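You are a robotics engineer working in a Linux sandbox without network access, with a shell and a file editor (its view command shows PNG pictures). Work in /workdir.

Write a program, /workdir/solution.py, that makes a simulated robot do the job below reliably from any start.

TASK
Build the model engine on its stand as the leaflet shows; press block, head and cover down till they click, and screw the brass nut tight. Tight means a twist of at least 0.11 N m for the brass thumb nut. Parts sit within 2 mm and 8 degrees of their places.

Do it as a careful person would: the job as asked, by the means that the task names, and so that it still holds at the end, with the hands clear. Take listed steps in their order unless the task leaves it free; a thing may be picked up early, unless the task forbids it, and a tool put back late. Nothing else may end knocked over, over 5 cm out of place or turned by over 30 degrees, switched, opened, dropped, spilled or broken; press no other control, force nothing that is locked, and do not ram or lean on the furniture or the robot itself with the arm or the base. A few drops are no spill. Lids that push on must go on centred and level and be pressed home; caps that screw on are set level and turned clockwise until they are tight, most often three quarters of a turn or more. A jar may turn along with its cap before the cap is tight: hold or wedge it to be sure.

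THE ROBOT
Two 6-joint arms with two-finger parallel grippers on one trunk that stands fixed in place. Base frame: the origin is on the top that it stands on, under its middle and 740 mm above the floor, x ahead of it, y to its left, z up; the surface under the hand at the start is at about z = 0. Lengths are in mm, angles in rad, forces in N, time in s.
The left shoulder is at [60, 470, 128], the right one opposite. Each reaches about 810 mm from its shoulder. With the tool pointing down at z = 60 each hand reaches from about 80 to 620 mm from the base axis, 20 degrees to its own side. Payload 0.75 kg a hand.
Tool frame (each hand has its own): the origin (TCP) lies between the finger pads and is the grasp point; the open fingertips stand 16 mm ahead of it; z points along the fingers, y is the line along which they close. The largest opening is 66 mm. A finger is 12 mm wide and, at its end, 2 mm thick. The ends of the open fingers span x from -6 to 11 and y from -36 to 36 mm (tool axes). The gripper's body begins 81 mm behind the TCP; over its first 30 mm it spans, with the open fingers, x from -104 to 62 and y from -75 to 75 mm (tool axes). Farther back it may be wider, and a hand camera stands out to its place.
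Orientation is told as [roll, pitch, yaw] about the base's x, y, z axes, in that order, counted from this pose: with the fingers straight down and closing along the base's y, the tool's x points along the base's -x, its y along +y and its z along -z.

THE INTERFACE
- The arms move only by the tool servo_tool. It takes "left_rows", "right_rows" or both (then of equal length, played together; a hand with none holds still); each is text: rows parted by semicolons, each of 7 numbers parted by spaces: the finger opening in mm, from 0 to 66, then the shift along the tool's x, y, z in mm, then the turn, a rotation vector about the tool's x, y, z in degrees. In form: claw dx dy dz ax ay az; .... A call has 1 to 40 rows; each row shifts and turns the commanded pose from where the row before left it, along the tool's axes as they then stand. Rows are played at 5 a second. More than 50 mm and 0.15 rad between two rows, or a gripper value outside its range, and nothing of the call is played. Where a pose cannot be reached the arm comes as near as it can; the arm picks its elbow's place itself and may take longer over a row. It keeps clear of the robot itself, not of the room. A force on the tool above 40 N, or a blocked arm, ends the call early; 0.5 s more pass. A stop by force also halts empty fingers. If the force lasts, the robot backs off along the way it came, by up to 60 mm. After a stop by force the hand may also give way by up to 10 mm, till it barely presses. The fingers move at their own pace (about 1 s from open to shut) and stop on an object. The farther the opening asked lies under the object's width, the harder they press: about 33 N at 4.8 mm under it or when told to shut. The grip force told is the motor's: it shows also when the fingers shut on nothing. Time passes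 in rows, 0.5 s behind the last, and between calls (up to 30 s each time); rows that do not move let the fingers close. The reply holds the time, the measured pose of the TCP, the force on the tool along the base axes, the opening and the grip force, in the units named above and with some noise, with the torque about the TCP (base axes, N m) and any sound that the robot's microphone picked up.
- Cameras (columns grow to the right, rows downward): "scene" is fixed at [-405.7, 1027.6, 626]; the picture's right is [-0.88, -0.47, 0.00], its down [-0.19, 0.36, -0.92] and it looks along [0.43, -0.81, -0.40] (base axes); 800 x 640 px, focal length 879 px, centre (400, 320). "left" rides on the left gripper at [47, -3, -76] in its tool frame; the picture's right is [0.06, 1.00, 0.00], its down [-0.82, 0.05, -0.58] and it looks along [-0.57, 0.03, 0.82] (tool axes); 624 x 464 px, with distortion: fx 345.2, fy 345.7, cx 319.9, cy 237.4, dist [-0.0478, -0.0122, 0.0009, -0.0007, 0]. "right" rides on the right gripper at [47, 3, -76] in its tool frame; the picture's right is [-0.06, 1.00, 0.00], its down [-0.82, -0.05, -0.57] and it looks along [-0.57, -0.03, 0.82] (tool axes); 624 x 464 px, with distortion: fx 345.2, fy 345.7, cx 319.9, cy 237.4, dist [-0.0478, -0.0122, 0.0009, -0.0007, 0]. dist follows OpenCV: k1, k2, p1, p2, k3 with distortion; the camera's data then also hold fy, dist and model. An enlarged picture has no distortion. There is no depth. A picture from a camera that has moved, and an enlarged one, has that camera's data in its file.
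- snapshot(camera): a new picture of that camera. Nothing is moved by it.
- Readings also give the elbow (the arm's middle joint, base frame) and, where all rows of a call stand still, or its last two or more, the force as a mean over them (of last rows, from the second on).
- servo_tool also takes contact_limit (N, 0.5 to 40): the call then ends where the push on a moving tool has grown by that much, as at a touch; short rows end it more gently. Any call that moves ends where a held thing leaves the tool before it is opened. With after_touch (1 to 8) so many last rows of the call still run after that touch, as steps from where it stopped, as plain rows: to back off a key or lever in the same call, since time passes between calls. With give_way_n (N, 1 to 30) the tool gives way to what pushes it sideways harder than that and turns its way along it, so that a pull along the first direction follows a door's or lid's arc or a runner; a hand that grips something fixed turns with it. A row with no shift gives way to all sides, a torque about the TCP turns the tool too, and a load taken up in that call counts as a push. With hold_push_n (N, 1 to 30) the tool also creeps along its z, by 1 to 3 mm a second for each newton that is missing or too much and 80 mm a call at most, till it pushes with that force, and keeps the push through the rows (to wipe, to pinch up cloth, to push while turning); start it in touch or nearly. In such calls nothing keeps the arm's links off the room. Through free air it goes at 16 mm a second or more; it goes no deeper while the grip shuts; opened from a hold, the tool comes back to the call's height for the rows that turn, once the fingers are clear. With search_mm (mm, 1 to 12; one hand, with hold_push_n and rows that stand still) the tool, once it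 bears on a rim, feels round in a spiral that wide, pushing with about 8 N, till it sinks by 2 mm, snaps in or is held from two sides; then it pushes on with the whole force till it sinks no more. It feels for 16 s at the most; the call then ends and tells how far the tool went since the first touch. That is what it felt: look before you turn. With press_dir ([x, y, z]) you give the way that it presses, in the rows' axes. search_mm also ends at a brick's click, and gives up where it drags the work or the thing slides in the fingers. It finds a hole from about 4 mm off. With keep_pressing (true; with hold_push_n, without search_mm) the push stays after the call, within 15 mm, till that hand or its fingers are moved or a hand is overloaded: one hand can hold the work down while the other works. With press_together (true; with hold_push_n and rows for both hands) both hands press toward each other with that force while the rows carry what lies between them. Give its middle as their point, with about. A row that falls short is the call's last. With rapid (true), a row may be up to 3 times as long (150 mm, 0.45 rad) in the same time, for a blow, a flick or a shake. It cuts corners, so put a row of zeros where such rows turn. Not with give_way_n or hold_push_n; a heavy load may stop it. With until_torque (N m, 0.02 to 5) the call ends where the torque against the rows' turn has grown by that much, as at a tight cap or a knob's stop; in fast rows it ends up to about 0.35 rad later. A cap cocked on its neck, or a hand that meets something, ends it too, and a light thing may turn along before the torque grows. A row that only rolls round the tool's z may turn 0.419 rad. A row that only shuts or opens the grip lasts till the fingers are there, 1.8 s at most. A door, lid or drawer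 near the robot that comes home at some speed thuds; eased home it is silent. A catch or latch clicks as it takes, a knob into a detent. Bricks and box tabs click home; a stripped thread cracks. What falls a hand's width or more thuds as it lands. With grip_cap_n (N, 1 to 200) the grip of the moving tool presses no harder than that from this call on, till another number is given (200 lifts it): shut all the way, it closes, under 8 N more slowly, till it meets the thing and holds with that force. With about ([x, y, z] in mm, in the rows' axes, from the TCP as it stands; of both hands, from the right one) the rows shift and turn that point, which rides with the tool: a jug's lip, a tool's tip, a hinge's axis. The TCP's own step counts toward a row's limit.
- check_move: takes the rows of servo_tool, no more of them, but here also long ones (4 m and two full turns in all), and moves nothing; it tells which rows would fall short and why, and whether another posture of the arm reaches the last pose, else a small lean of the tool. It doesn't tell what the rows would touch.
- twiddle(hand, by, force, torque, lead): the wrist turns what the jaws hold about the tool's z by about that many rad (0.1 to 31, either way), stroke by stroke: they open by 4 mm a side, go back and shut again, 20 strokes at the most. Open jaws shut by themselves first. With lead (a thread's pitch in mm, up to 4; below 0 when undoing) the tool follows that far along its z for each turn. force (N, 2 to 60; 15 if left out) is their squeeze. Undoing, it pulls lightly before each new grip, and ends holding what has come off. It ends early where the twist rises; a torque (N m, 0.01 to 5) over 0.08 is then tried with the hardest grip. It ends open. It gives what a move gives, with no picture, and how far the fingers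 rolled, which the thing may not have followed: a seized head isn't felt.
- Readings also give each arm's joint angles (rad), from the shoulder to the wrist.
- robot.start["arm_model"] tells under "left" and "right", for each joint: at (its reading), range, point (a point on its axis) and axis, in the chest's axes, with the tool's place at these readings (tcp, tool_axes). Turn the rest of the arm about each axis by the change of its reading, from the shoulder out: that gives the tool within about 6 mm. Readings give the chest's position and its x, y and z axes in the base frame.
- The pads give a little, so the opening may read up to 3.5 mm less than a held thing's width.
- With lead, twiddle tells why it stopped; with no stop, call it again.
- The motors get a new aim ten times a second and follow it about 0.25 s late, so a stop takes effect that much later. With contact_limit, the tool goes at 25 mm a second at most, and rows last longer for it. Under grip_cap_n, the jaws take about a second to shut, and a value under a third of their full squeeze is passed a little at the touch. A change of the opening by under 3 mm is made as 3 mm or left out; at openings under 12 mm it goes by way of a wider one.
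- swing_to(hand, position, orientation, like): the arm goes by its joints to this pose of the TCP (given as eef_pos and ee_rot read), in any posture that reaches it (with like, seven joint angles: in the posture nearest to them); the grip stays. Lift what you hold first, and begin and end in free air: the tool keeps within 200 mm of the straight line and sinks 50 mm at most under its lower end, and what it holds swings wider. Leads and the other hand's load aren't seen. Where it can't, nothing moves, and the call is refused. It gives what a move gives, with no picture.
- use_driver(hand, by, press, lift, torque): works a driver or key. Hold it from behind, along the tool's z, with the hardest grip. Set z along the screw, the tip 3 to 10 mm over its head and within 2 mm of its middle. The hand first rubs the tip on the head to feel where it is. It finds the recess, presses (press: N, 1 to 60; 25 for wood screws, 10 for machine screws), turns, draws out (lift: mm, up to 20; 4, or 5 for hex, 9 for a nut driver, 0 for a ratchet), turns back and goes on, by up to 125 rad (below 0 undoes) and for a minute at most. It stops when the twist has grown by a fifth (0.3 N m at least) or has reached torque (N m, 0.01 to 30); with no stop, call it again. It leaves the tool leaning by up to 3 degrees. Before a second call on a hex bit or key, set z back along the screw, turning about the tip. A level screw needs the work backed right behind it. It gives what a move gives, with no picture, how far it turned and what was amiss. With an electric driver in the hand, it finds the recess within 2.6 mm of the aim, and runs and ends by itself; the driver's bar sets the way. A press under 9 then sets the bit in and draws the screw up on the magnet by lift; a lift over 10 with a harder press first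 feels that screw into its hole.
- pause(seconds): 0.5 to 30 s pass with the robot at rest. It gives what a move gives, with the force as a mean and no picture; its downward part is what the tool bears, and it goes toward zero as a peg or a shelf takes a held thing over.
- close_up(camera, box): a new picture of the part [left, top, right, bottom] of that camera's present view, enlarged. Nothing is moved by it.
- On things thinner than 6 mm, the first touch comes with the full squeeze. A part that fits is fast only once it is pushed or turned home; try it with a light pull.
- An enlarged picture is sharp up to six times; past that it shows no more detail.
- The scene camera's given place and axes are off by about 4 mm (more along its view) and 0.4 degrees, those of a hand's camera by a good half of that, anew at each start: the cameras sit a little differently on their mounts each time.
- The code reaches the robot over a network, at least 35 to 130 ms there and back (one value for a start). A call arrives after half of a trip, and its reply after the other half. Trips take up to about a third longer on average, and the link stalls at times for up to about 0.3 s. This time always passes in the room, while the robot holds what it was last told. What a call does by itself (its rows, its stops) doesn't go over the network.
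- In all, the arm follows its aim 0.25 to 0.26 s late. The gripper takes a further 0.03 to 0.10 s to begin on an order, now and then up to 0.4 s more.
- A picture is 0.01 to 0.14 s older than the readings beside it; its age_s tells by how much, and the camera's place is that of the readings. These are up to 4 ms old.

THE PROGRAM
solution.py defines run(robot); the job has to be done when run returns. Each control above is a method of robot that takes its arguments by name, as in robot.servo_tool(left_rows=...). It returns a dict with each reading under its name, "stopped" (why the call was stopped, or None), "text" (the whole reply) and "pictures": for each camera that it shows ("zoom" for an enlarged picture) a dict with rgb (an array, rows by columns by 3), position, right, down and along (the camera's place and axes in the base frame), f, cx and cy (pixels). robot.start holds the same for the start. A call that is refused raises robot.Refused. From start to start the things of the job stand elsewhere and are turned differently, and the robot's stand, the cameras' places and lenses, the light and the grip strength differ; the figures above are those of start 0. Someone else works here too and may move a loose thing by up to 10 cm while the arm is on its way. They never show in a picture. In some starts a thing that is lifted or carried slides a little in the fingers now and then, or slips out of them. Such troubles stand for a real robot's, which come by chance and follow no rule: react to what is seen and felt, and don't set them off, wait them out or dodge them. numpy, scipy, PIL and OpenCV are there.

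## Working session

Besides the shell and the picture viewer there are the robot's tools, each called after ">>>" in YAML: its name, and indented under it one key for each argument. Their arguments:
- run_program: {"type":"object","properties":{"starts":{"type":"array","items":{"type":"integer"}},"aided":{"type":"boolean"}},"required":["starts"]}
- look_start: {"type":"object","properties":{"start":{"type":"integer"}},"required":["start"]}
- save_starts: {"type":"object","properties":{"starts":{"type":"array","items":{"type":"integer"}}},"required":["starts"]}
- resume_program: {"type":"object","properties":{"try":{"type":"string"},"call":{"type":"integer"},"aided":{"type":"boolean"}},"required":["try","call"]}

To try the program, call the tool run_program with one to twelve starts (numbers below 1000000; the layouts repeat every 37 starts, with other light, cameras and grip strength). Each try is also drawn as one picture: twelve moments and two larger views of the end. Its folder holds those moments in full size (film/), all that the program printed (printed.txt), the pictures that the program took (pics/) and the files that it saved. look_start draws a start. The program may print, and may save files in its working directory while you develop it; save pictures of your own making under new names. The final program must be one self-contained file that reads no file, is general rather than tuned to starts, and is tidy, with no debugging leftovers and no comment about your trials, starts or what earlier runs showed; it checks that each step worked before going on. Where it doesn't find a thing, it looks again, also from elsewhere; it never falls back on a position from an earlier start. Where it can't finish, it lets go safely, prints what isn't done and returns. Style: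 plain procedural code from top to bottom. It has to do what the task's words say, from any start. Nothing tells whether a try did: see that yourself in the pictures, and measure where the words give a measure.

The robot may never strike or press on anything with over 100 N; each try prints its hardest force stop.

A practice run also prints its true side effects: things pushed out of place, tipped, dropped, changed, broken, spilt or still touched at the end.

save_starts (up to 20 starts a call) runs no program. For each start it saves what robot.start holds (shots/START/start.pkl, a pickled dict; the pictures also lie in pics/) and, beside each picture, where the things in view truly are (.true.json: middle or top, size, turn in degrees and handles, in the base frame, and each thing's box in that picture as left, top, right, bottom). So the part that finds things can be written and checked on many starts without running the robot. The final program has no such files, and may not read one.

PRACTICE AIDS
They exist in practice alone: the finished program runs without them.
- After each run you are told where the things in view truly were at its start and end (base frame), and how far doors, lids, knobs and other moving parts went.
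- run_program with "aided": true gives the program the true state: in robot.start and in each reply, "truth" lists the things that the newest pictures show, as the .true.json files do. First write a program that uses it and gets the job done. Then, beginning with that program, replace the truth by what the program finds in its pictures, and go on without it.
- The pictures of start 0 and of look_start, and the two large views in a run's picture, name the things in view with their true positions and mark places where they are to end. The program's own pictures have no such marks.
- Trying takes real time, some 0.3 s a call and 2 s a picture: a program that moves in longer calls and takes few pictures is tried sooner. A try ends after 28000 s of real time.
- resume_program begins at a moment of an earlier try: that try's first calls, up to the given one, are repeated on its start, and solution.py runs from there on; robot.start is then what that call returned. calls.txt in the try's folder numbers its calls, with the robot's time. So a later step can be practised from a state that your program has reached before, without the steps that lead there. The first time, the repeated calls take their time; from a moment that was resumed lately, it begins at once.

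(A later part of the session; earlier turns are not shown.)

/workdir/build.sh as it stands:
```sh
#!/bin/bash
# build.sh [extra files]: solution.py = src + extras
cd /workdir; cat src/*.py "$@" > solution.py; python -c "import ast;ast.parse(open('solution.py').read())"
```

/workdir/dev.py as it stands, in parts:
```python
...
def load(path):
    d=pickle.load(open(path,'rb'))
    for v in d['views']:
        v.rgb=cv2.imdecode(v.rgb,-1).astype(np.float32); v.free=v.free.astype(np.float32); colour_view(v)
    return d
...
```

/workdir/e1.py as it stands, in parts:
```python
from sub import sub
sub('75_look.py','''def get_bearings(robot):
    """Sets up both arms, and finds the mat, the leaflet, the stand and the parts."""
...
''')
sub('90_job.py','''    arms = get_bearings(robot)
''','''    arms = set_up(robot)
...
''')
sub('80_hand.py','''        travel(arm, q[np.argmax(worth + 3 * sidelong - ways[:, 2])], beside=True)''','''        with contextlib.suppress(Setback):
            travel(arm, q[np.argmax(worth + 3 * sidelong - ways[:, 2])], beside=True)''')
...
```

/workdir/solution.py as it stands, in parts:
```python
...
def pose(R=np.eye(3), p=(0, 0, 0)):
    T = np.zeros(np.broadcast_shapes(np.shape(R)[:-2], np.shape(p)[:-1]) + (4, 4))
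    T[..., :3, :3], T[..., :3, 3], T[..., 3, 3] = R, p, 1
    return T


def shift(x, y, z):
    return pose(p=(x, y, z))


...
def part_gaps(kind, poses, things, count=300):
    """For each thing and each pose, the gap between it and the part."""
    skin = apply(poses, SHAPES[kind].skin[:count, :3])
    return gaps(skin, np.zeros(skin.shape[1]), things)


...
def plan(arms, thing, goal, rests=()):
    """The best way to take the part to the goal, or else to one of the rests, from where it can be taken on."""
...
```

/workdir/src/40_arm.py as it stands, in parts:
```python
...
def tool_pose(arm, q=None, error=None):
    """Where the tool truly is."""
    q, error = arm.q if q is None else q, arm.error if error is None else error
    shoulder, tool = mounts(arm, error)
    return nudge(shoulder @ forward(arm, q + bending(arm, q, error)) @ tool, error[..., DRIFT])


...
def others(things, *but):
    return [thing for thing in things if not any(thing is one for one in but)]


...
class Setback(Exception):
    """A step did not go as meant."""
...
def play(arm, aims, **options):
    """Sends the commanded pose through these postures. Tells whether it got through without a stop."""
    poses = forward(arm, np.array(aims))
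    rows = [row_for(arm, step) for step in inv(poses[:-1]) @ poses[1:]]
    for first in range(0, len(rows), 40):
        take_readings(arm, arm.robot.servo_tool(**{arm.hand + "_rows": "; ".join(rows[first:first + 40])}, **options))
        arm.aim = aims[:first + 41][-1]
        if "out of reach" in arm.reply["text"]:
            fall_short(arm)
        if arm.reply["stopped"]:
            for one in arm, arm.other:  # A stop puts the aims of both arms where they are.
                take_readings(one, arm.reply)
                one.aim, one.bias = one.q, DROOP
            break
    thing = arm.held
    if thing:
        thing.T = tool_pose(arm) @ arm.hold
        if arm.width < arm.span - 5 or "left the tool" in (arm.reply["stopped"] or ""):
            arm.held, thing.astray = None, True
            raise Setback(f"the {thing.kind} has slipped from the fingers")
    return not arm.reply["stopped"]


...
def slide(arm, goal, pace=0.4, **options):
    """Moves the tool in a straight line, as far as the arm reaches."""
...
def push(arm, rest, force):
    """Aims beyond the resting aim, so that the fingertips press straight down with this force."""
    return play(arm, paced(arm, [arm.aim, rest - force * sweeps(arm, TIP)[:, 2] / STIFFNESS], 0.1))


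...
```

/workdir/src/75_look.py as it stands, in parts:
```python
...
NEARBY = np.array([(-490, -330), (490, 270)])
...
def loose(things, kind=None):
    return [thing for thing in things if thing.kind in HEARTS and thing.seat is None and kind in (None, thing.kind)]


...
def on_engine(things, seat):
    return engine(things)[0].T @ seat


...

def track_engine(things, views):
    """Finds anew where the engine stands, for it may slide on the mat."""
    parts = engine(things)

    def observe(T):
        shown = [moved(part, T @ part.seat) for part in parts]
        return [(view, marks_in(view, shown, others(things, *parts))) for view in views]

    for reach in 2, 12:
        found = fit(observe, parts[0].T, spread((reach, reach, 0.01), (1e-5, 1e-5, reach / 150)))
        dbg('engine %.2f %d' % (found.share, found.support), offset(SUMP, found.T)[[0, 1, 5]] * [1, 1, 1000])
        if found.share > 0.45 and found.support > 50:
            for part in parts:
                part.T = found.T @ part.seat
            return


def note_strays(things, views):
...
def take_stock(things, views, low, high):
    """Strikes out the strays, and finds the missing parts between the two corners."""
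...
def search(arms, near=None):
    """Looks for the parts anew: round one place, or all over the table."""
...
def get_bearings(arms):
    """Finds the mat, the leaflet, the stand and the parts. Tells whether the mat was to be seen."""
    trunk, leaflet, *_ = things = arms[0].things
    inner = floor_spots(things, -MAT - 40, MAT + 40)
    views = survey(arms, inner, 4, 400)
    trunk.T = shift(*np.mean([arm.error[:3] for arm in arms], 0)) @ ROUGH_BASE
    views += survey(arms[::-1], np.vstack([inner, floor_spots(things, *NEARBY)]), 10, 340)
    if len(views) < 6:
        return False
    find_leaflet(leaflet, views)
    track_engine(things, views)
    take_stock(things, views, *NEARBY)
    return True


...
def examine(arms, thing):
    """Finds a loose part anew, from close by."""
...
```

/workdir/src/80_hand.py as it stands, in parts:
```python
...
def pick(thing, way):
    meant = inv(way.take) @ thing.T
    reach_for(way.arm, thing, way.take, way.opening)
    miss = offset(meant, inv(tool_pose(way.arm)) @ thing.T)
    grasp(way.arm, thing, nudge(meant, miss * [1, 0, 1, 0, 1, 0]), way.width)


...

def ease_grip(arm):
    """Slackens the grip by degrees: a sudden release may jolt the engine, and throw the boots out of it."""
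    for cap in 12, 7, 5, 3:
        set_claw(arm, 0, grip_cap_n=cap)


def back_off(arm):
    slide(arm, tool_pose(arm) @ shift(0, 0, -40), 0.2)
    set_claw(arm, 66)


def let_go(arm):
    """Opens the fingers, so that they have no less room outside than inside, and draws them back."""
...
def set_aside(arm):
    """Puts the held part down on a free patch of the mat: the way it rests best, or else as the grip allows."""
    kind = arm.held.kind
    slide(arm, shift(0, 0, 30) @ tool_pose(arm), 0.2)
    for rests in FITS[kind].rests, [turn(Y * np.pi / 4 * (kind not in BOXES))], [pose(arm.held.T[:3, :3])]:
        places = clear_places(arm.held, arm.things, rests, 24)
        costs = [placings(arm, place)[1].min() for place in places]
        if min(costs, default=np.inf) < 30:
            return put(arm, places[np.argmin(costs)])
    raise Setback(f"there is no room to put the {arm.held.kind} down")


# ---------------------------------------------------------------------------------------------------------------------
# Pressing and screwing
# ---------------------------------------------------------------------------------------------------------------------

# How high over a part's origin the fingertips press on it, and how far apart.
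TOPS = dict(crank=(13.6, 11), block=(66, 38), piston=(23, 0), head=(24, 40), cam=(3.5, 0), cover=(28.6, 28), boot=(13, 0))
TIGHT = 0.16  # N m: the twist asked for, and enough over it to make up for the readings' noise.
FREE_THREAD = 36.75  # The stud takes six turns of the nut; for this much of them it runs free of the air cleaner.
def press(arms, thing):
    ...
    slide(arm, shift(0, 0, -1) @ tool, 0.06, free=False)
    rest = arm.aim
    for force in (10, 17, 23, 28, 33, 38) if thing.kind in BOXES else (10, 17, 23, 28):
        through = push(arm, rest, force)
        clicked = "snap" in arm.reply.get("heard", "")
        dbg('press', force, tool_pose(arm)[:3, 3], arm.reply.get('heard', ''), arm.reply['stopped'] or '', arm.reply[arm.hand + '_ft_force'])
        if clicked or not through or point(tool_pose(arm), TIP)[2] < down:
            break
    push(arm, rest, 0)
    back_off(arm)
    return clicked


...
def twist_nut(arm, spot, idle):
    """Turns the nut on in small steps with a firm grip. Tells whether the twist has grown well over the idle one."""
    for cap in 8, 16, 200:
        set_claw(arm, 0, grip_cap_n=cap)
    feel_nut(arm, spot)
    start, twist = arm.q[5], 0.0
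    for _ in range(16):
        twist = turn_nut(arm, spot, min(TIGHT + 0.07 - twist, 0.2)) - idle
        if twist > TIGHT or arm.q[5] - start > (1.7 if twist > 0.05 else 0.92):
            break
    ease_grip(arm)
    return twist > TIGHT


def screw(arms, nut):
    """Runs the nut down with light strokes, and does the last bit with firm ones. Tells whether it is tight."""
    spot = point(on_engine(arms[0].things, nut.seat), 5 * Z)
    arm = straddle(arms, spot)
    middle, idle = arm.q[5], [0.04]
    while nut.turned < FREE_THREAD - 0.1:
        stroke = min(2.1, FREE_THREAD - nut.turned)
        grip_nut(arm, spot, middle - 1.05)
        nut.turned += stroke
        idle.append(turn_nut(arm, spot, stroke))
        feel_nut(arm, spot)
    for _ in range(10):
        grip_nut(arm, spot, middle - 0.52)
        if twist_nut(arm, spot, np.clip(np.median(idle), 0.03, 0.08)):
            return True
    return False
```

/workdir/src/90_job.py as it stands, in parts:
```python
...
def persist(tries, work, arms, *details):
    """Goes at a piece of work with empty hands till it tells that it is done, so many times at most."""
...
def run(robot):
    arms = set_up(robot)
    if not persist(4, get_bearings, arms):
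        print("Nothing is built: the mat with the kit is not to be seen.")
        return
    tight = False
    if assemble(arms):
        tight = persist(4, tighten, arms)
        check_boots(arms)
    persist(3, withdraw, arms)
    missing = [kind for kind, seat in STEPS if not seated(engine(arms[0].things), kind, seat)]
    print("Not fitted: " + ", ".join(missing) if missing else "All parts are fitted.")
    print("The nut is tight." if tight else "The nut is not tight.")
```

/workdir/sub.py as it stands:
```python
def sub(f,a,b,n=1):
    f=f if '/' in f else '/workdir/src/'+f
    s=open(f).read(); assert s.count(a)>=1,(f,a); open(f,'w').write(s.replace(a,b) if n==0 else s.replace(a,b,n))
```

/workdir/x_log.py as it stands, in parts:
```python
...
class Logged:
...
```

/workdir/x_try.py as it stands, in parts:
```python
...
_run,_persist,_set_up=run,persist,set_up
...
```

View /workdir/v/hid.png

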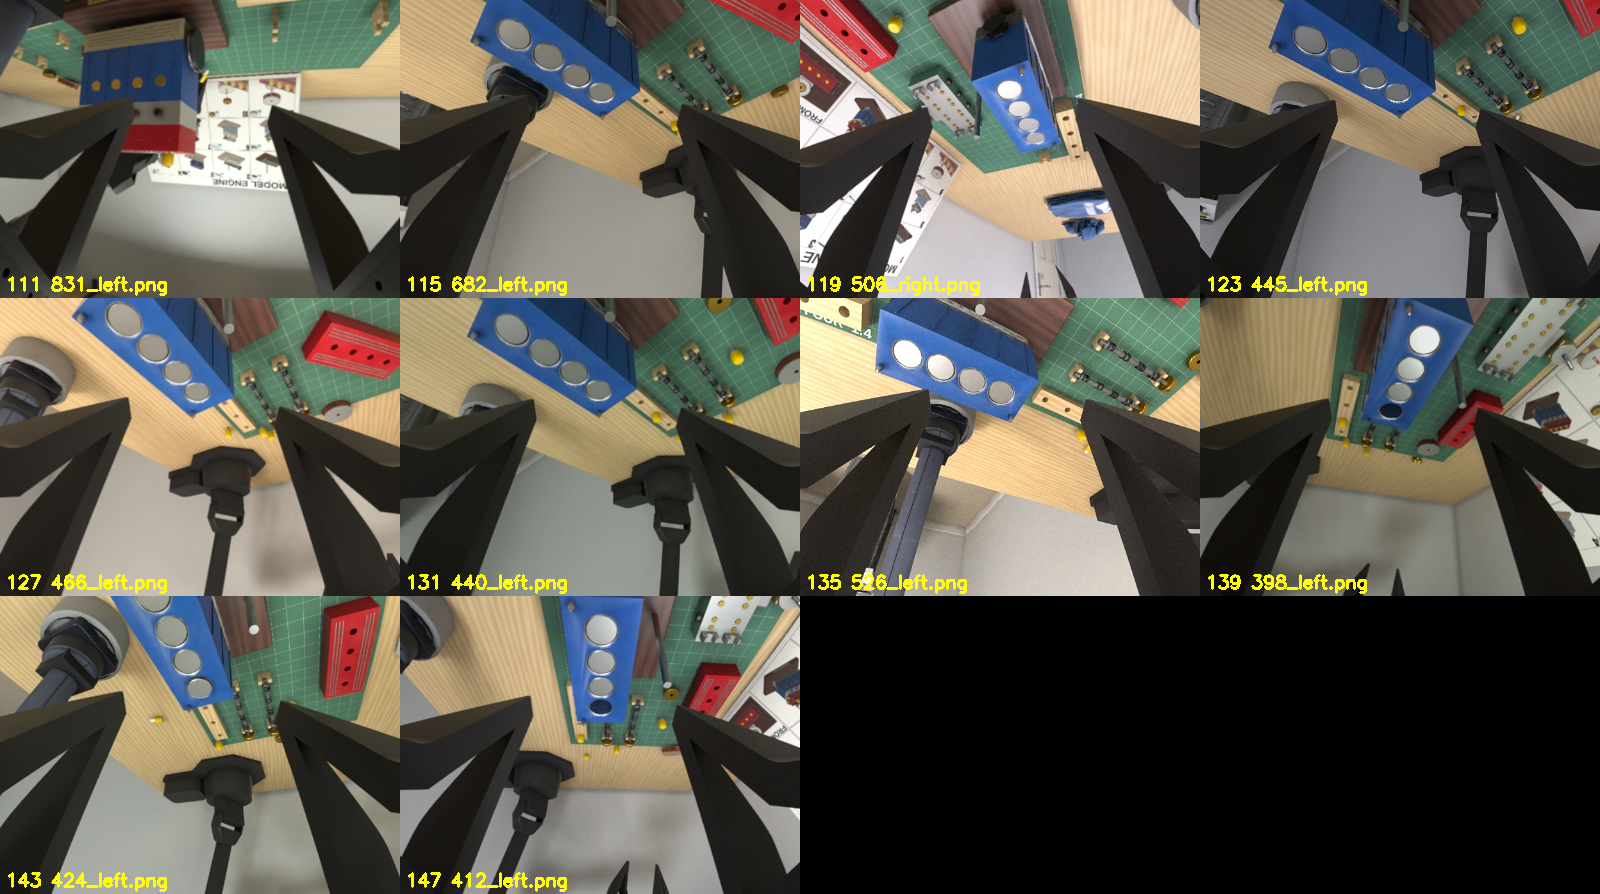

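```bash
cd /workdir && cat b.sh x_log.py
```

```text
#!/bin/bash
# b.sh [until kind] [resume run/stateN]
cd /workdir; ./build.sh x_log.py x_try.py; echo "UNTIL='$1'; RESUME='/workdir/runs/$2.pkl'" >> solution.py
import pickle, time
np.set_printoptions(precision=2,suppress=True,linewidth=200,legacy='1.25')
MR=np.repeat([1,1000],3); LOG=Record(n=0,t=0,file=None,robot=None)
def dbg(*a):
    if LOG.file is None: LOG.file=open('dbg.txt','w')
    print('[%d %.0f]'%(LOG.n,LOG.t),*a,file=LOG.file,flush=True)
class Logged:
    def __init__(s,robot): s.r=robot; s.start=robot.start; s.Refused=robot.Refused; s.f=open('log.pkl','wb'); s.truth=[]; s.note('start',{},robot.start); LOG.robot=s
    def note(s,name,k,r):
        r=dict(r); LOG.t=r.get('t',LOG.t); s.truth=r.get('truth',s.truth)
        if r.get('pictures'): r['pictures']={c:{**p,'rgb':cv2.imencode('.png',p['rgb'],[cv2.IMWRITE_PNG_COMPRESSION,1])[1]} for c,p in r['pictures'].items()}
        pickle.dump((name,k,r),s.f); s.f.flush()
    def __getattr__(s,name):
        def f(**k):
            r=getattr(s.r,name)(**k); LOG.n+=1; s.note(name,k,r); return r
        return f
def show(tag,views,thing):
    for k,v in enumerate(views):
        im=np.clip(v.rgb,0,255).astype(np.uint8)[:,:,::-1].copy()
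        m=marks_in(v,[thing])
        for a in project(v,m[:,:3]): cv2.circle(im,tuple((a*16).astype(int).tolist()),20,(255,0,255),-1,cv2.LINE_AA,4)
        cv2.putText(im,'%d %s %s'%(LOG.n,tag,thing.kind),(3,24),0,.9,(0,255,255),2)
        cv2.imwrite('s%04d_%d_%s_%s.jpg'%(LOG.n,k,tag,thing.kind),im)
import zlib
def pack_view(v): return Record(**{**vars(v),'rgb':cv2.imencode('.jpg',np.clip(v.rgb,0,255).astype(np.uint8),[cv2.IMWRITE_JPEG_QUALITY,97,cv2.IMWRITE_JPEG_SAMPLING_FACTOR,cv2.IMWRITE_JPEG_SAMPLING_FACTOR_444])[1]})
def dump_case(tag,**k):
    k['views']=[pack_view(v) for v in k['views']]; k['truth']=LOG.robot.truth
    open('c%04d_%s.pkl'%(LOG.n,tag),'wb').write(zlib.compress(pickle.dumps(k),1))
```

```bash
cd /workdir && python - <<'E'
import glob,cv2,numpy as np
rows=[]
for s,a,b in ((111,500,720),(139,440,560),(147,470,620)):
    fs=sorted(glob.glob(f'runs/061_start{s}/pics/*.png'),key=lambda f:int(f.split('/')[-1].split('_')[0]))
    fs=[f for f in fs if 'zoom' not in f and a<=int(f.split('/')[-1].split('_')[0])<=b]
    sc=[]
    for f in fs:
        im=cv2.imread(f,cv2.IMREAD_REDUCED_COLOR_4).astype(float); bb,g,r=np.moveaxis(im,2,0)
        sc.append(((bb>1.25*g)&(bb>1.6*r)&(bb>130)).mean())
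    keep=sorted(np.argsort(sc)[-12:])
    A=[]
    for k in keep:
        im=cv2.resize(cv2.imread(fs[k])[:330],(300,159)); cv2.putText(im,f'{s} '+fs[k].split('/')[-1][:-4],(5,153),0,0.5,(0,255,255),1); A.append(im)
    rows+=[np.hstack(A[:6]),np.hstack(A[6:])]
cv2.imwrite('v/hid2.png',np.vstack(rows))
E
```

```text
(no output)
```

View /workdir/v/hid2.png

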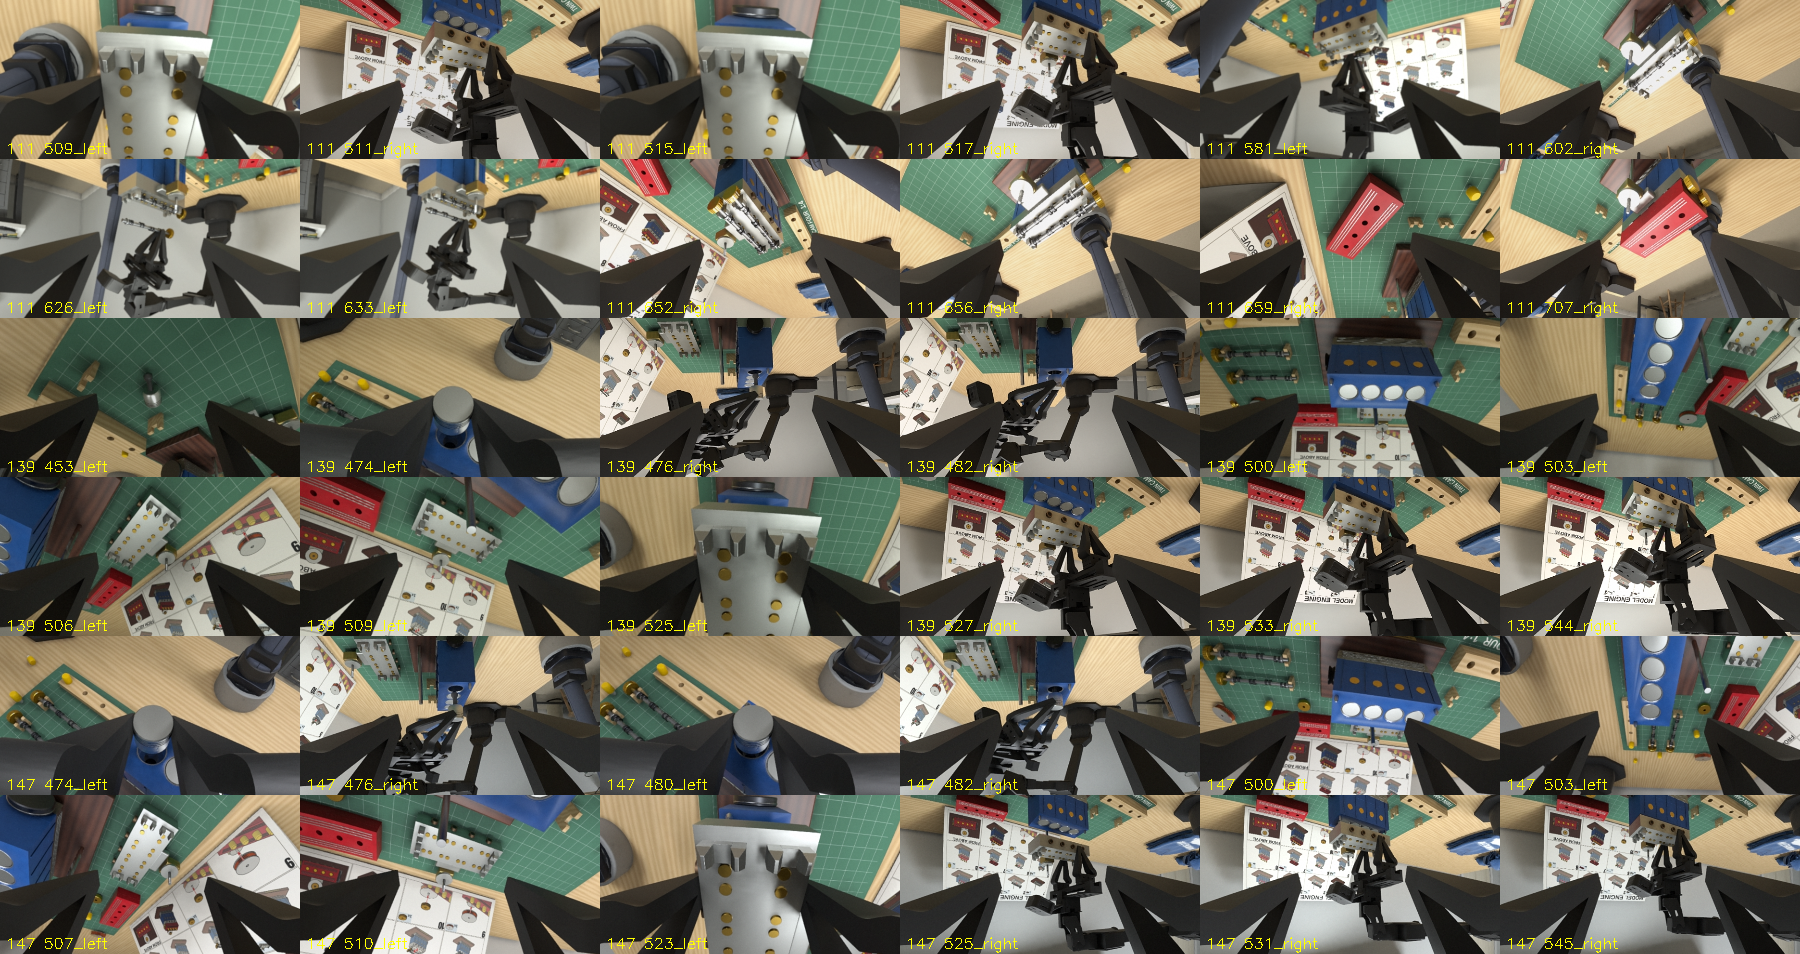

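```bash
cd /workdir && df -h . | tail -1; ls runs/060_start39 | grep -v jpg; python - <<'E'
import glob,pickle,re
for d in sorted(glob.glob('runs/060_*')+glob.glob('runs/056_*')+glob.glob('runs/055_*')):
    H=[]
    try:
        f=open(d+'/log.pkl','rb'); n=0
        while True:
            try: name,k,r=pickle.load(f)
            except EOFError: break
            if r.get('heard'): H.append((n,r['heard']))
            n+=1
    except FileNotFoundError: H=None
    L=open(d+'/dbg.txt').read().splitlines()
    ps=[l.split()[0][1:]+':'+l.split()[3] for l in L if ' press ' in l and 'snap' in l]
    tw=[re.search(r'tw (\S+)',l)[1] for l in L if ' turn ' in l and 'tw ' in l]
    print(d[5:],H,ps,'idle',tw[5:9],'end',tw[-4:])
E
```

```text
/dev/vda        252G   37G   45G  45% /
c0033_engine.pkl
c0033_stock.pkl
c0039_find_crank.pkl
c0042_reach_for_crank.pkl
c0055_check_hold_crank.pkl
c0061_check_hold_crank.pkl
c0083_engine.pkl
c0083_inspect_crank.pkl
c0089_find_block.pkl
c0092_reach_for_block.pkl
c0107_check_hold_block.pkl
c0113_check_hold_block.pkl
c0131_find_block.pkl
c0134_reach_for_block.pkl
c0147_check_hold_block.pkl
c0153_check_hold_block.pkl
c0175_engine.pkl
c0175_inspect_block.pkl
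c0197_find_piston.pkl
c0200_reach_for_piston.pkl
c0215_check_hold_piston.pkl
c0221_check_hold_piston.pkl
c0230_check_hold_piston.pkl
c0252_engine.pkl
c0252_inspect_piston.pkl
c0258_find_piston.pkl
c0261_reach_for_piston.pkl
c0274_check_hold_piston.pkl
c0280_check_hold_piston.pkl
c0302_find_piston.pkl
c0305_reach_for_piston.pkl
c0311_find_piston.pkl
c0323_stock.pkl
c0329_find_piston.pkl
c0332_reach_for_piston.pkl
c0347_check_hold_piston.pkl
c0353_check_hold_piston.pkl
c0372_engine.pkl
c0372_inspect_piston.pkl
c0378_find_piston.pkl
c0381_reach_for_piston.pkl
c0394_check_hold_piston.pkl
c0400_check_hold_piston.pkl
c0419_find_piston.pkl
c0422_reach_for_piston.pkl
c0436_check_hold_piston.pkl
c0442_check_hold_piston.pkl
c0451_check_hold_piston.pkl
c0466_engine.pkl
c0466_inspect_piston.pkl
c0484_engine.pkl
c0484_inspect_piston.pkl
c0490_find_piston.pkl
c0496_engine.pkl
c0496_inspect_piston.pkl
c0503_find_piston.pkl
c0506_reach_for_piston.pkl
c0521_check_hold_piston.pkl
c0527_check_hold_piston.pkl
c0552_find_piston.pkl
c0555_reach_for_piston.pkl
c0570_check_hold_piston.pkl
c0576_check_hold_piston.pkl
c0586_check_hold_piston.pkl
c0601_engine.pkl
c0601_inspect_piston.pkl
c0607_find_head.pkl
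c0610_reach_for_head.pkl
c0623_check_hold_head.pkl
c0629_check_hold_head.pkl
c0648_engine.pkl
c0648_inspect_head.pkl
c0668_find_cam.pkl
c0671_reach_for_cam.pkl
c0684_find_cam.pkl
c0687_reach_for_cam.pkl
c0701_check_hold_cam.pkl
c0707_check_hold_cam.pkl
c0727_engine.pkl
c0727_inspect_cam.pkl
c0733_find_cam.pkl
c0736_reach_for_cam.pkl
c0753_check_hold_cam.pkl
c0759_check_hold_cam.pkl
c0780_engine.pkl
c0780_inspect_cam.pkl
c0786_find_cover.pkl
c0789_reach_for_cover.pkl
c0804_check_hold_cover.pkl
c0811_check_hold_cover.pkl
c0820_check_hold_cover.pkl
c0834_engine.pkl
c0834_inspect_cover.pkl
c0856_find_boot.pkl
c0859_reach_for_boot.pkl
c0871_check_hold_boot.pkl
c0877_check_hold_boot.pkl
c0897_engine.pkl
c0897_inspect_boot.pkl
c0904_find_boot.pkl
c0907_reach_for_boot.pkl
c0923_check_hold_boot.pkl
c0929_check_hold_boot.pkl
c0950_engine.pkl
c0950_inspect_boot.pkl
c0956_find_boot.pkl
c0959_reach_for_boot.pkl
c0972_check_hold_boot.pkl
c0978_check_hold_boot.pkl
c0998_engine.pkl
c0998_inspect_boot.pkl
c1004_find_boot.pkl
c1007_reach_for_boot.pkl
c1022_check_hold_boot.pkl
c1028_check_hold_boot.pkl
c1050_engine.pkl
c1050_inspect_boot.pkl
c1056_find_cleaner.pkl
c1059_reach_for_cleaner.pkl
c1073_check_hold_cleaner.pkl
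c1080_check_hold_cleaner.pkl
c1094_check_hold_cleaner.pkl
c1105_engine.pkl
c1105_inspect_cleaner.pkl
c1111_find_nut.pkl
c1114_reach_for_nut.pkl
c1130_check_hold_nut.pkl
c1136_check_hold_nut.pkl
c1153_engine.pkl
c1153_inspect_nut.pkl
c1332_engine.pkl
c1332_inspect_nut.pkl
c1338_engine.pkl
c1338_inspect_boot.pkl
c1344_engine.pkl
c1344_inspect_boot.pkl
c1350_engine.pkl
c1350_inspect_boot.pkl
c1356_engine.pkl
c1356_inspect_boot.pkl
calls.txt
dbg.txt
film
film.png
log.pkl
pics
printed.txt
solution.py
state1050.pkl
state1105.pkl
state1153.pkl
state1332.pkl
state1338.pkl
state1344.pkl
state1350.pkl
state1356.pkl
state190.pkl
state2.pkl
state252.pkl
state33.pkl
state372.pkl
state496.pkl
state601.pkl
state661.pkl
state727.pkl
state780.pkl
state83.pkl
state850.pkl
state897.pkl
state950.pkl
state998.pkl
055_start21 [(143, 'snap'), (459, 'snap'), (628, 'snap')] ['143:28', '459:28', '628:17'] idle ['0.06', '0.04', '0.03', '0.06'] end ['0.08', '0.15', '0.20', '0.22']
055_start22 [(163, 'snap'), (521, 'snap'), (691, 'snap')] ['163:28', '521:28', '691:17'] idle ['0.03', '0.04', '0.03', '-0.02'] end ['0.09', '0.13', '0.19', '0.22']
055_start23 [(140, 'snap'), (452, 'snap'), (651, 'snap')] ['140:28', '452:23', '651:23'] idle ['0.02', '0.03', '0.04', '0.07'] end ['0.12', '0.20', '0.19', '0.24']
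055_start24 [(471, 'snap'), (865, 'snap'), (1050, 'snap')] ['471:17', '865:23', '1050:28'] idle ['0.05', '0.04', '0.06', '0.05'] end ['0.06', '0.17', '0.18', '0.24']
055_start25 [(203, 'snap'), (577, 'snap'), (744, 'snap')] ['203:23', '577:28', '744:17'] idle ['0.02', '0.00', '0.03', '0.05'] end ['0.06', '0.11', '0.18', '0.20']
055_start26 [(154, 'snap'), (413, 'snap'), (588, 'snap')] ['154:23', '413:23', '588:17'] idle ['0.02', '0.05', '0.04', '0.02'] end ['0.08', '0.13', '0.19', '0.21']
055_start27 [(321, 'snap'), (634, 'snap'), (833, 'snap')] ['321:28', '634:28', '833:23'] idle ['0.03', '0.04', '0.03', '0.03'] end ['0.08', '0.15', '0.20', '0.23']
055_start28 [(200, 'snap'), (503, 'snap'), (675, 'snap'), (987, 'thud')] ['200:28', '503:28', '675:10'] idle ['0.05', '0.03', '0.05', '0.04'] end ['0.04', '0.06', '0.15', '0.20']
055_start29 [(151, 'snap')] ['151:28'] idle [] end []
055_start30 [(214, 'snap'), (613, 'snap'), (788, 'snap')] ['214:17', '613:23', '788:23'] idle ['0.01', '0.03', '0.04', '0.04'] end ['0.13', '0.20', '0.18', '0.24']
056_start18 [(137, 'snap'), (444, 'snap'), (612, 'snap')] ['137:28', '444:28', '612:23'] idle ['0.05', '0.01', '0.05', '0.01'] end ['0.05', '0.12', '0.18', '0.20']
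056_start2 [(222, 'snap'), (706, 'snap'), (882, 'snap')] ['222:23', '706:28', '882:23'] idle ['0.03', '0.05', '0.04', '0.04'] end ['0.10', '0.12', '0.19', '0.21']
056_start31 [(152, 'snap'), (435, 'snap'), (610, 'snap')] ['152:23', '435:28', '610:23'] idle ['0.04', '0.05', '0.07', '0.04'] end ['0.07', '0.14', '0.20', '0.23']
056_start32 [(162, 'snap'), (446, 'snap'), (610, 'snap')] ['162:23', '446:28', '610:23'] idle ['0.03', '0.05', '0.03', '0.05'] end ['0.07', '0.08', '0.15', '0.22']
056_start33 [(145, 'snap'), (489, 'snap'), (672, 'snap')] ['145:23', '489:28', '672:23'] idle ['0.03', '0.05', '0.06', '0.04'] end ['0.05', '0.09', '0.16', '0.20']
056_start34 [(230, 'snap'), (556, 'snap'), (746, 'snap')] ['230:28', '556:28', '746:10'] idle ['0.05', '0.03', '0.03', '0.02'] end ['0.06', '0.12', '0.19', '0.22']
056_start35 [(147, 'snap'), (468, 'snap'), (669, 'snap')] ['147:23', '468:28', '669:17'] idle ['0.02', '0.04', '0.04', '0.04'] end ['0.05', '0.10', '0.19', '0.21']
056_start36 [(175, 'snap'), (559, 'snap'), (725, 'snap'), (1194, 'thud, thud'), (1195, 'thud')] ['175:28', '559:28', '725:17'] idle ['0.05', '0.02', '0.05', '0.06'] end ['0.17', '0.19', '0.20', '0.24']
056_start4 [(215, 'snap'), (635, 'snap'), (801, 'snap'), (1284, 'thud')] ['215:17', '635:23', '801:23'] idle ['0.03', '0.04', '0.04', '-0.00'] end ['0.06', '0.09', '0.08', '0.20']
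056_start5 [(146, 'snap'), (411, 'snap'), (589, 'snap')] ['146:28', '411:23', '589:23'] idle ['0.02', '0.02', '0.02', '0.05'] end ['0.03', '0.03', '0.11', '0.22']
060_start37 [(207, 'snap'), (537, 'snap'), (719, 'snap')] ['207:28', '537:28', '719:23'] idle ['0.01', '0.02', '0.06', '0.02'] end ['0.01', '0.14', '0.11', '0.29']
060_start39 [(187, 'snap'), (658, 'snap'), (847, 'snap')] ['187:28', '658:23', '847:23'] idle ['0.04', '0.06', '0.05', '0.03'] end ['0.03', '0.08', '0.13', '0.22']
060_start61 [(182, 'snap'), (531, 'snap'), (703, 'snap')] ['182:23', '531:23', '703:17'] idle ['0.04', '0.02', '0.05', '0.03'] end ['0.13', '0.17', '0.20', '0.23']
060_start64 [(154, 'snap'), (481, 'snap'), (655, 'snap')] ['154:28', '481:28', '655:17'] idle ['0.02', '0.05', '0.06', '0.06'] end ['0.10', '0.19', '0.17', '0.21']
060_start65 [(218, 'snap'), (566, 'snap'), (736, 'snap')] ['218:17', '566:28', '736:10'] idle ['0.05', '0.06', '0.03', '0.02'] end ['0.05', '0.13', '0.18', '0.22']
060_start66 [(196, 'snap'), (565, 'snap'), (755, 'snap')] ['196:17', '565:17', '755:23'] idle ['0.03', '0.03', '0.05', '0.06'] end ['0.14', '0.18', '0.18', '0.22']
060_start68 [(138, 'snap'), (396, 'snap'), (595, 'snap')] ['138:28', '396:28', '595:17'] idle ['0.01', '0.06', '0.04', '0.06'] end ['0.06', '0.11', '0.18', '0.22']
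060_start72 [(145, 'snap'), (492, 'snap'), (669, 'snap')] ['145:23', '492:28', '669:17'] idle ['-0.00', '0.06', '0.06', '0.05'] end ['0.18', '0.11', '0.18', '0.21']
060_start73 [(144, 'snap'), (555, 'snap'), (729, 'snap')] ['144:28', '555:28', '729:23'] idle ['0.06', '0.06', '0.01', '0.03'] end ['0.06', '0.09', '0.12', '0.20']
060_start78 [(196, 'snap'), (618, 'snap'), (797, 'snap')] ['196:17', '618:17', '797:17'] idle ['0.06', '0.04', '0.05', '0.04'] end ['0.06', '0.15', '0.18', '0.23']
```

```bash
cd /workdir && grep -l CRASH runs/*/dbg.txt; for f in runs/0{46,53,55,56,60}_*/dbg.txt; do grep -m1 " engine " $f | awk '{printf "%s/%s ", $4,$5}'; done; echo; grep -h SETBACK runs/0{53,55,56,60}_*/dbg.txt | cut -d' ' -f4- | cut -c1-70 | sort | uniq -c | sort -rn; cat x_try.py; for s in 111 131 139 147; do cat runs/061_start$s/printed.txt; done
```

```text
runs/027_start10/dbg.txt
runs/028_start10/dbg.txt
runs/029_start10/dbg.txt
runs/036_start10/dbg.txt
0.54/3288 0.55/3167 0.59/3611 0.59/3983 0.60/3459 0.61/3989 0.56/3860 0.58/4105 0.59/3988 0.58/3770 0.51/2437 0.57/3558 0.55/4137 0.58/3539 0.53/3416 0.61/3536 0.56/2956 0.59/4389 0.55/3979 0.61/4128 0.54/2762 0.60/4148 0.58/3851 0.57/3726 0.60/3782 0.58/3947 0.57/4064 0.60/4228 0.53/2946 0.58/3514 0.54/3903 0.60/4383 0.52/3417 0.58/3394 0.55/3293 0.60/4119 0.58/3551 0.57/3801 0.56/3238 0.59/4235 0.58/2846 0.51/3059 0.51/2859 0.64/4043 0.63/4115 0.57/3841 0.56/4169 0.57/3313 0.55/3940 0.58/3561 
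     24 the fingers missed the cam
     17 it is not clear how the cleaner sits in the fingers
     16 the boot is not where it was
     12 the fingers cannot get at the boot
     12 the boot is not home
     11 the fingers cannot get at the piston
     11 no loose boot is to be seen
      5 the right arm was stopped: stopped in row 13 (right hand): the force o
      5 the piston is not where it was
      5 the piston has moved
      5 the block has moved
      5 something is under the right hand
      5 no loose crank is to be seen
      4 the right arm was stopped: stopped in row 8 (right hand): the arm was 
      3 the right arm was stopped: stopped in row 7 (right hand): the arm was 
      3 the right arm was stopped: stopped in row 6 (right hand): the arm was 
      3 the head has moved
      3 it found no way there; nothing moved
      2 the right arm was stopped: stopped in row 5 (right hand): the force on
      2 the right arm was stopped: stopped in row 4 (right hand): the force on
      2 the right arm was stopped: stopped in row 14 (right hand): the force o
      2 the right arm was stopped: stopped in row 12 (right hand): the force o
      2 the piston is not home
      2 the crank is not where it was
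      2 the crank has slipped from the fingers
      2 no loose piston is to be seen
      1 the right arm was stopped: stopped in row 9 (right hand): the force on
      1 the right arm was stopped: stopped in row 9 (right hand): the arm was 
      1 the right arm was stopped: stopped in row 7 (right hand): the force on
      1 the right arm was stopped: stopped in row 36 (right hand): the force o
      1 the right arm was stopped: stopped in row 3 (right hand): the force on
      1 the right arm was stopped: stopped in row 24 (right hand): the force o
      1 the right arm was stopped: stopped in row 22 (right hand): the force o
      1 the right arm was stopped: stopped in row 20 (right hand): the force o
      1 the right arm was stopped: stopped in row 18 (right hand): the force o
      1 the right arm was stopped: stopped in row 16 (right hand): the arm was
      1 the right arm was stopped: stopped in row 12 (right hand): the arm was
      1 the right arm does not reach there
      1 the right arm does not reach that far
      1 the piston has slipped from the fingers
      1 the piston does not go in
      1 the nut is not where it was
      1 the left arm does not reach there
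      1 the head is not where it was
      1 the head has slipped from the fingers
      1 the fingers cannot get at the nut
      1 the cover has slipped from the fingers
      1 the boot has slid too far in the fingers
      1 the boot has moved
      1 the block has slipped from the fingers
      1 the block does not go in
      1 something is under the left hand
import os
_run,_persist,_set_up=run,persist,set_up
def save_state(arms):
    pickle.dump(([Record(**{k:v for k,v in vars(a).items() if k not in('robot','other','things')}) for a in arms],arms[0].things),open('state%d.pkl'%LOG.n,'wb'))
def persist(tries,work,arms,*d):
    if d and any(t.kind==d[0] and np.allclose(t.seat,d[1]) for t in engine(arms[0].things)): return True
    kind=d[0] if d else work.__name__
    if kind=='get_bearings' and LOG.n>10: return True
    for a in arms: a.eye.rgb=a.eye.rgb.astype(np.uint8)
    dbg('=== STEP',kind); save_state(arms)
    if kind==UNTIL: return False
    return _persist(min(tries,TRIES),work,arms,*d)
TRIES=99
def EXP(*a): pass
_find,_refit,_take_stock,_track_engine=find,refit,take_stock,track_engine
def find(kind,views,things,seeds):
    if len(views)<4: dump_case('find_'+kind,kind=kind,views=views,things=things,seeds=seeds)
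    return _find(kind,views,things,seeds)
def refit(thing,guesses,pivot,doubt,views,things):
    import inspect as I
    dump_case(I.stack()[1].function+'_'+thing.kind,thing=thing,guesses=guesses,pivot=pivot,doubt=doubt,views=views,things=things)
    return _refit(thing,guesses,pivot,doubt,views,things)
def take_stock(things,views,low,high):
    dump_case('stock',things=things,views=views,low=low,high=high); return _take_stock(things,views,low,high)
def track_engine(things,views):
    dump_case('engine',things=things,views=views); return _track_engine(things,views)
def set_up(robot):
    if not robot.start['t']: return _set_up(robot)
    A,things=pickle.load(open(RESUME,'rb')); LOG.n=int(RESUME.split('state')[1][:-4])
    for a,o in zip(A,A[::-1]): a.robot,a.other,a.things,a.berth=robot,o,things,getattr(a,"berth",0)
    return A
def run(robot):
    robot.start.setdefault('t',1)
    try: _run(Logged(robot))
    except Exception:
        import traceback; dbg('CRASH',traceback.format_exc()); print('CRASH')
    import resource; dbg('END cpu %.0f mem %d'%(time.process_time(),resource.getrusage(0).ru_maxrss/1024))
UNTIL=RESUME=None
Setback: the boot has slid too far in the fingers
All parts are fitted.
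The nut is tight.
Setback: the piston is not home
All parts are fitted.
The nut is tight.
Setback: the block has moved
All parts are fitted.
The nut is tight.
Setback: it is not clear how the boot sits in the fingers
Setback: the boot has moved
All parts are fitted.
The nut is tight.
```

```bash
cd /workdir && cp -r src old/src_c12 && python - <<'E'
exec(open('sub.py').read())
sub('75_look.py','''    """Finds anew where the engine stands, for it may slide on the mat."""''','''    """Finds anew where the engine stands, for it may slide on the mat. Tells whether it was made out."""''')
sub('75_look.py','''                part.T = found.T @ part.seat
            return
''','''                part.T = found.T @ part.seat
            return True
    return False
''')
sub('75_look.py','''Tells whether the mat was to be seen."""''','''Tells whether the mat and the stand were to be seen."""''')
sub('75_look.py','''    track_engine(things, views)
    take_stock(things, views, *NEARBY)
''','''    if not track_engine(things, views):
        return False
    take_stock(things, views, *NEARBY)
''')
sub('40_arm.py','''        arm.aim = aims[:first + 41][-1]
''','''        arm.aim = aims[:first + 41][-1]
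        if "thud" in arm.reply.get("heard", ""):
            print("Something was heard to fall.")
''')
sub('80_hand.py','''    push(arm, rest, 0)
    back_off(arm)
''','''    if clicked:
        print(f"The {thing.kind} has clicked home.")
    push(arm, rest, 0)
    back_off(arm)
''')
sub('80_hand.py','''with a firm grip. Tells whether the twist has grown well over the idle one."""''','''with a firm grip, and gives the last twist less the idle one."""''')
sub('80_hand.py','''    ease_grip(arm)
    return twist > TIGHT
''','''    ease_grip(arm)
    return twist
''')
sub('80_hand.py','''        if twist_nut(arm, spot, np.clip(np.median(idle), 0.03, 0.08)):
            return True
''','''        twist = twist_nut(arm, spot, np.clip(np.median(idle), 0.03, 0.08))
        if twist > TIGHT:
            print(f"The nut has taken a twist of {twist:.2f} N m.")
            return True
''')
sub('80_hand.py','''    raise Setback(f"there is no room to put the {arm.held.kind} down")
''','''    raise Setback(f"there is no room to put the {arm.held.kind} down")


def set_down(arm):
    """Lowers the held part onto whatever is under it, and lets go."""
    drops = pose(p=-Z * np.arange(600)[:, None])
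    room = part_gaps(arm.held.kind, drops @ arm.held.T, others(arm.things, arm.held)).min(0)
    slide(arm, drops[np.argmax(room < 1)] @ tool_pose(arm), 0.1, free=False)
    let_go(arm)
''')
sub('90_job.py','''def run(robot):''','''def finish(arms):
    """Takes both hands clear. A part for which no better place is found is set down where it is."""
    if not persist(3, withdraw, arms):
        for arm in [one for one in arms if one.held]:
            with contextlib.suppress(Setback, arm.robot.Refused):
                set_down(arm)
        persist(2, withdraw, arms)


def run(robot):''')
sub('90_job.py','''    persist(3, withdraw, arms)
    missing''','''    finish(arms)
    missing''')
sub('90_job.py','''the mat with the kit is not to be seen''','''the mat with the stand is not to be seen''')
E
./b.sh && cat >> solution.py <<'E'
def run(robot):
    global set_aside
    robot=Logged(robot)
    arms=_set_up(robot)
    print(_persist(4,get_bearings,arms))
    things=arms[0].things
    thing=loose(things,'cover')[0]
    examine(arms,thing)
    way=plan(arms,thing,on_engine(things,shift(0,0,90)))
    pick(thing,way)
    def set_aside(arm): raise Setback('probe: no room')
    finish(arms)
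    print([a.held for a in arms],[a.width for a in arms])
E
```

```text
(no output)
```

>>> run_program:
  starts: [8]
  aided: true

```text
start 8: the program ran to its end; ended at 115 s after 60 calls; force stops 0; side effects: none; picture: runs/062_start8/film.png
truly, at the start (base frame, mm): crankshaft middle [285.0, 223.0, 34.0], turned -90.0 degrees; piston middle [212.0, 290.0, 36.0], turned -90.0 degrees; piston middle [180.0, 249.0, 22.0], turned -23.0 degrees; piston middle [360.0, -53.0, 22.0], turned 178.0 degrees; piston middle [172.0, -135.0, 22.0], turned -2.0 degrees; camshaft middle [258.0, -208.0, 25.0], turned -90.0 degrees; camshaft middle [308.0, -208.0, 25.0], turned -90.0 degrees; spark plug boot middle [352.0, -211.0, 23.0], turned 20.0 degrees; spark plug boot middle [365.0, -98.0, 23.0], turned 131.0 degrees; spark plug boot middle [276.0, -312.0, 23.0], turned 68.0 degrees; spark plug boot middle [226.0, -280.0, 23.0], turned -72.0 degrees; air cleaner middle [454.0, -250.0, 17.0], turned 160.0 degrees; cylinder block middle [390.0, 223.0, 48.0], turned -90.0 degrees; cylinder head middle [411.0, 45.0, 39.0], turned -90.0 degrees; cam cover middle [420.0, -135.0, 24.0], turned -90.0 degrees; brass thumb nut middle [155.0, -240.0, 7.0], turned 169.0 degrees
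truly, at the end (base frame, mm): crankshaft middle [285.0, 223.0, 34.0], turned -90.0 degrees; piston middle [212.0, 290.0, 36.0], turned -90.0 degrees; piston middle [182.0, 248.0, 22.0], turned -23.0 degrees; piston middle [362.0, -53.0, 22.0], turned 178.0 degrees; piston middle [174.0, -135.0, 22.0], turned -2.0 degrees; camshaft middle [258.0, -208.0, 25.0], turned -90.0 degrees; camshaft middle [308.0, -208.0, 25.0], turned -90.0 degrees; spark plug boot middle [352.0, -211.0, 23.0], turned 20.0 degrees; spark plug boot middle [365.0, -98.0, 23.0], turned 131.0 degrees; spark plug boot middle [276.0, -312.0, 23.0], turned 68.0 degrees; spark plug boot middle [226.0, -280.0, 23.0], turned -72.0 degrees; air cleaner middle [454.0, -250.0, 17.0], turned 160.0 degrees; cylinder block middle [390.0, 223.0, 48.0], turned -90.0 degrees; cylinder head middle [411.0, 45.0, 39.0], turned -90.0 degrees; cam cover middle [419.0, -138.0, 24.0], turned -90.0 degrees; brass thumb nut middle [155.0, -240.0, 7.0], turned 169.0 degrees
True
Setback: probe: no room
Setback: probe: no room
Setback: probe: no room
[None, None] [65.9, 65.9]
```

```bash
cd /workdir && python final.py && cp solution.py old/solution_063.py && grep -cE "dbg|show\(|truth|LOG" solution.py; python -c "import solution"
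```

```text
unused top: {'run'}
2075 lines; long: []
0
```

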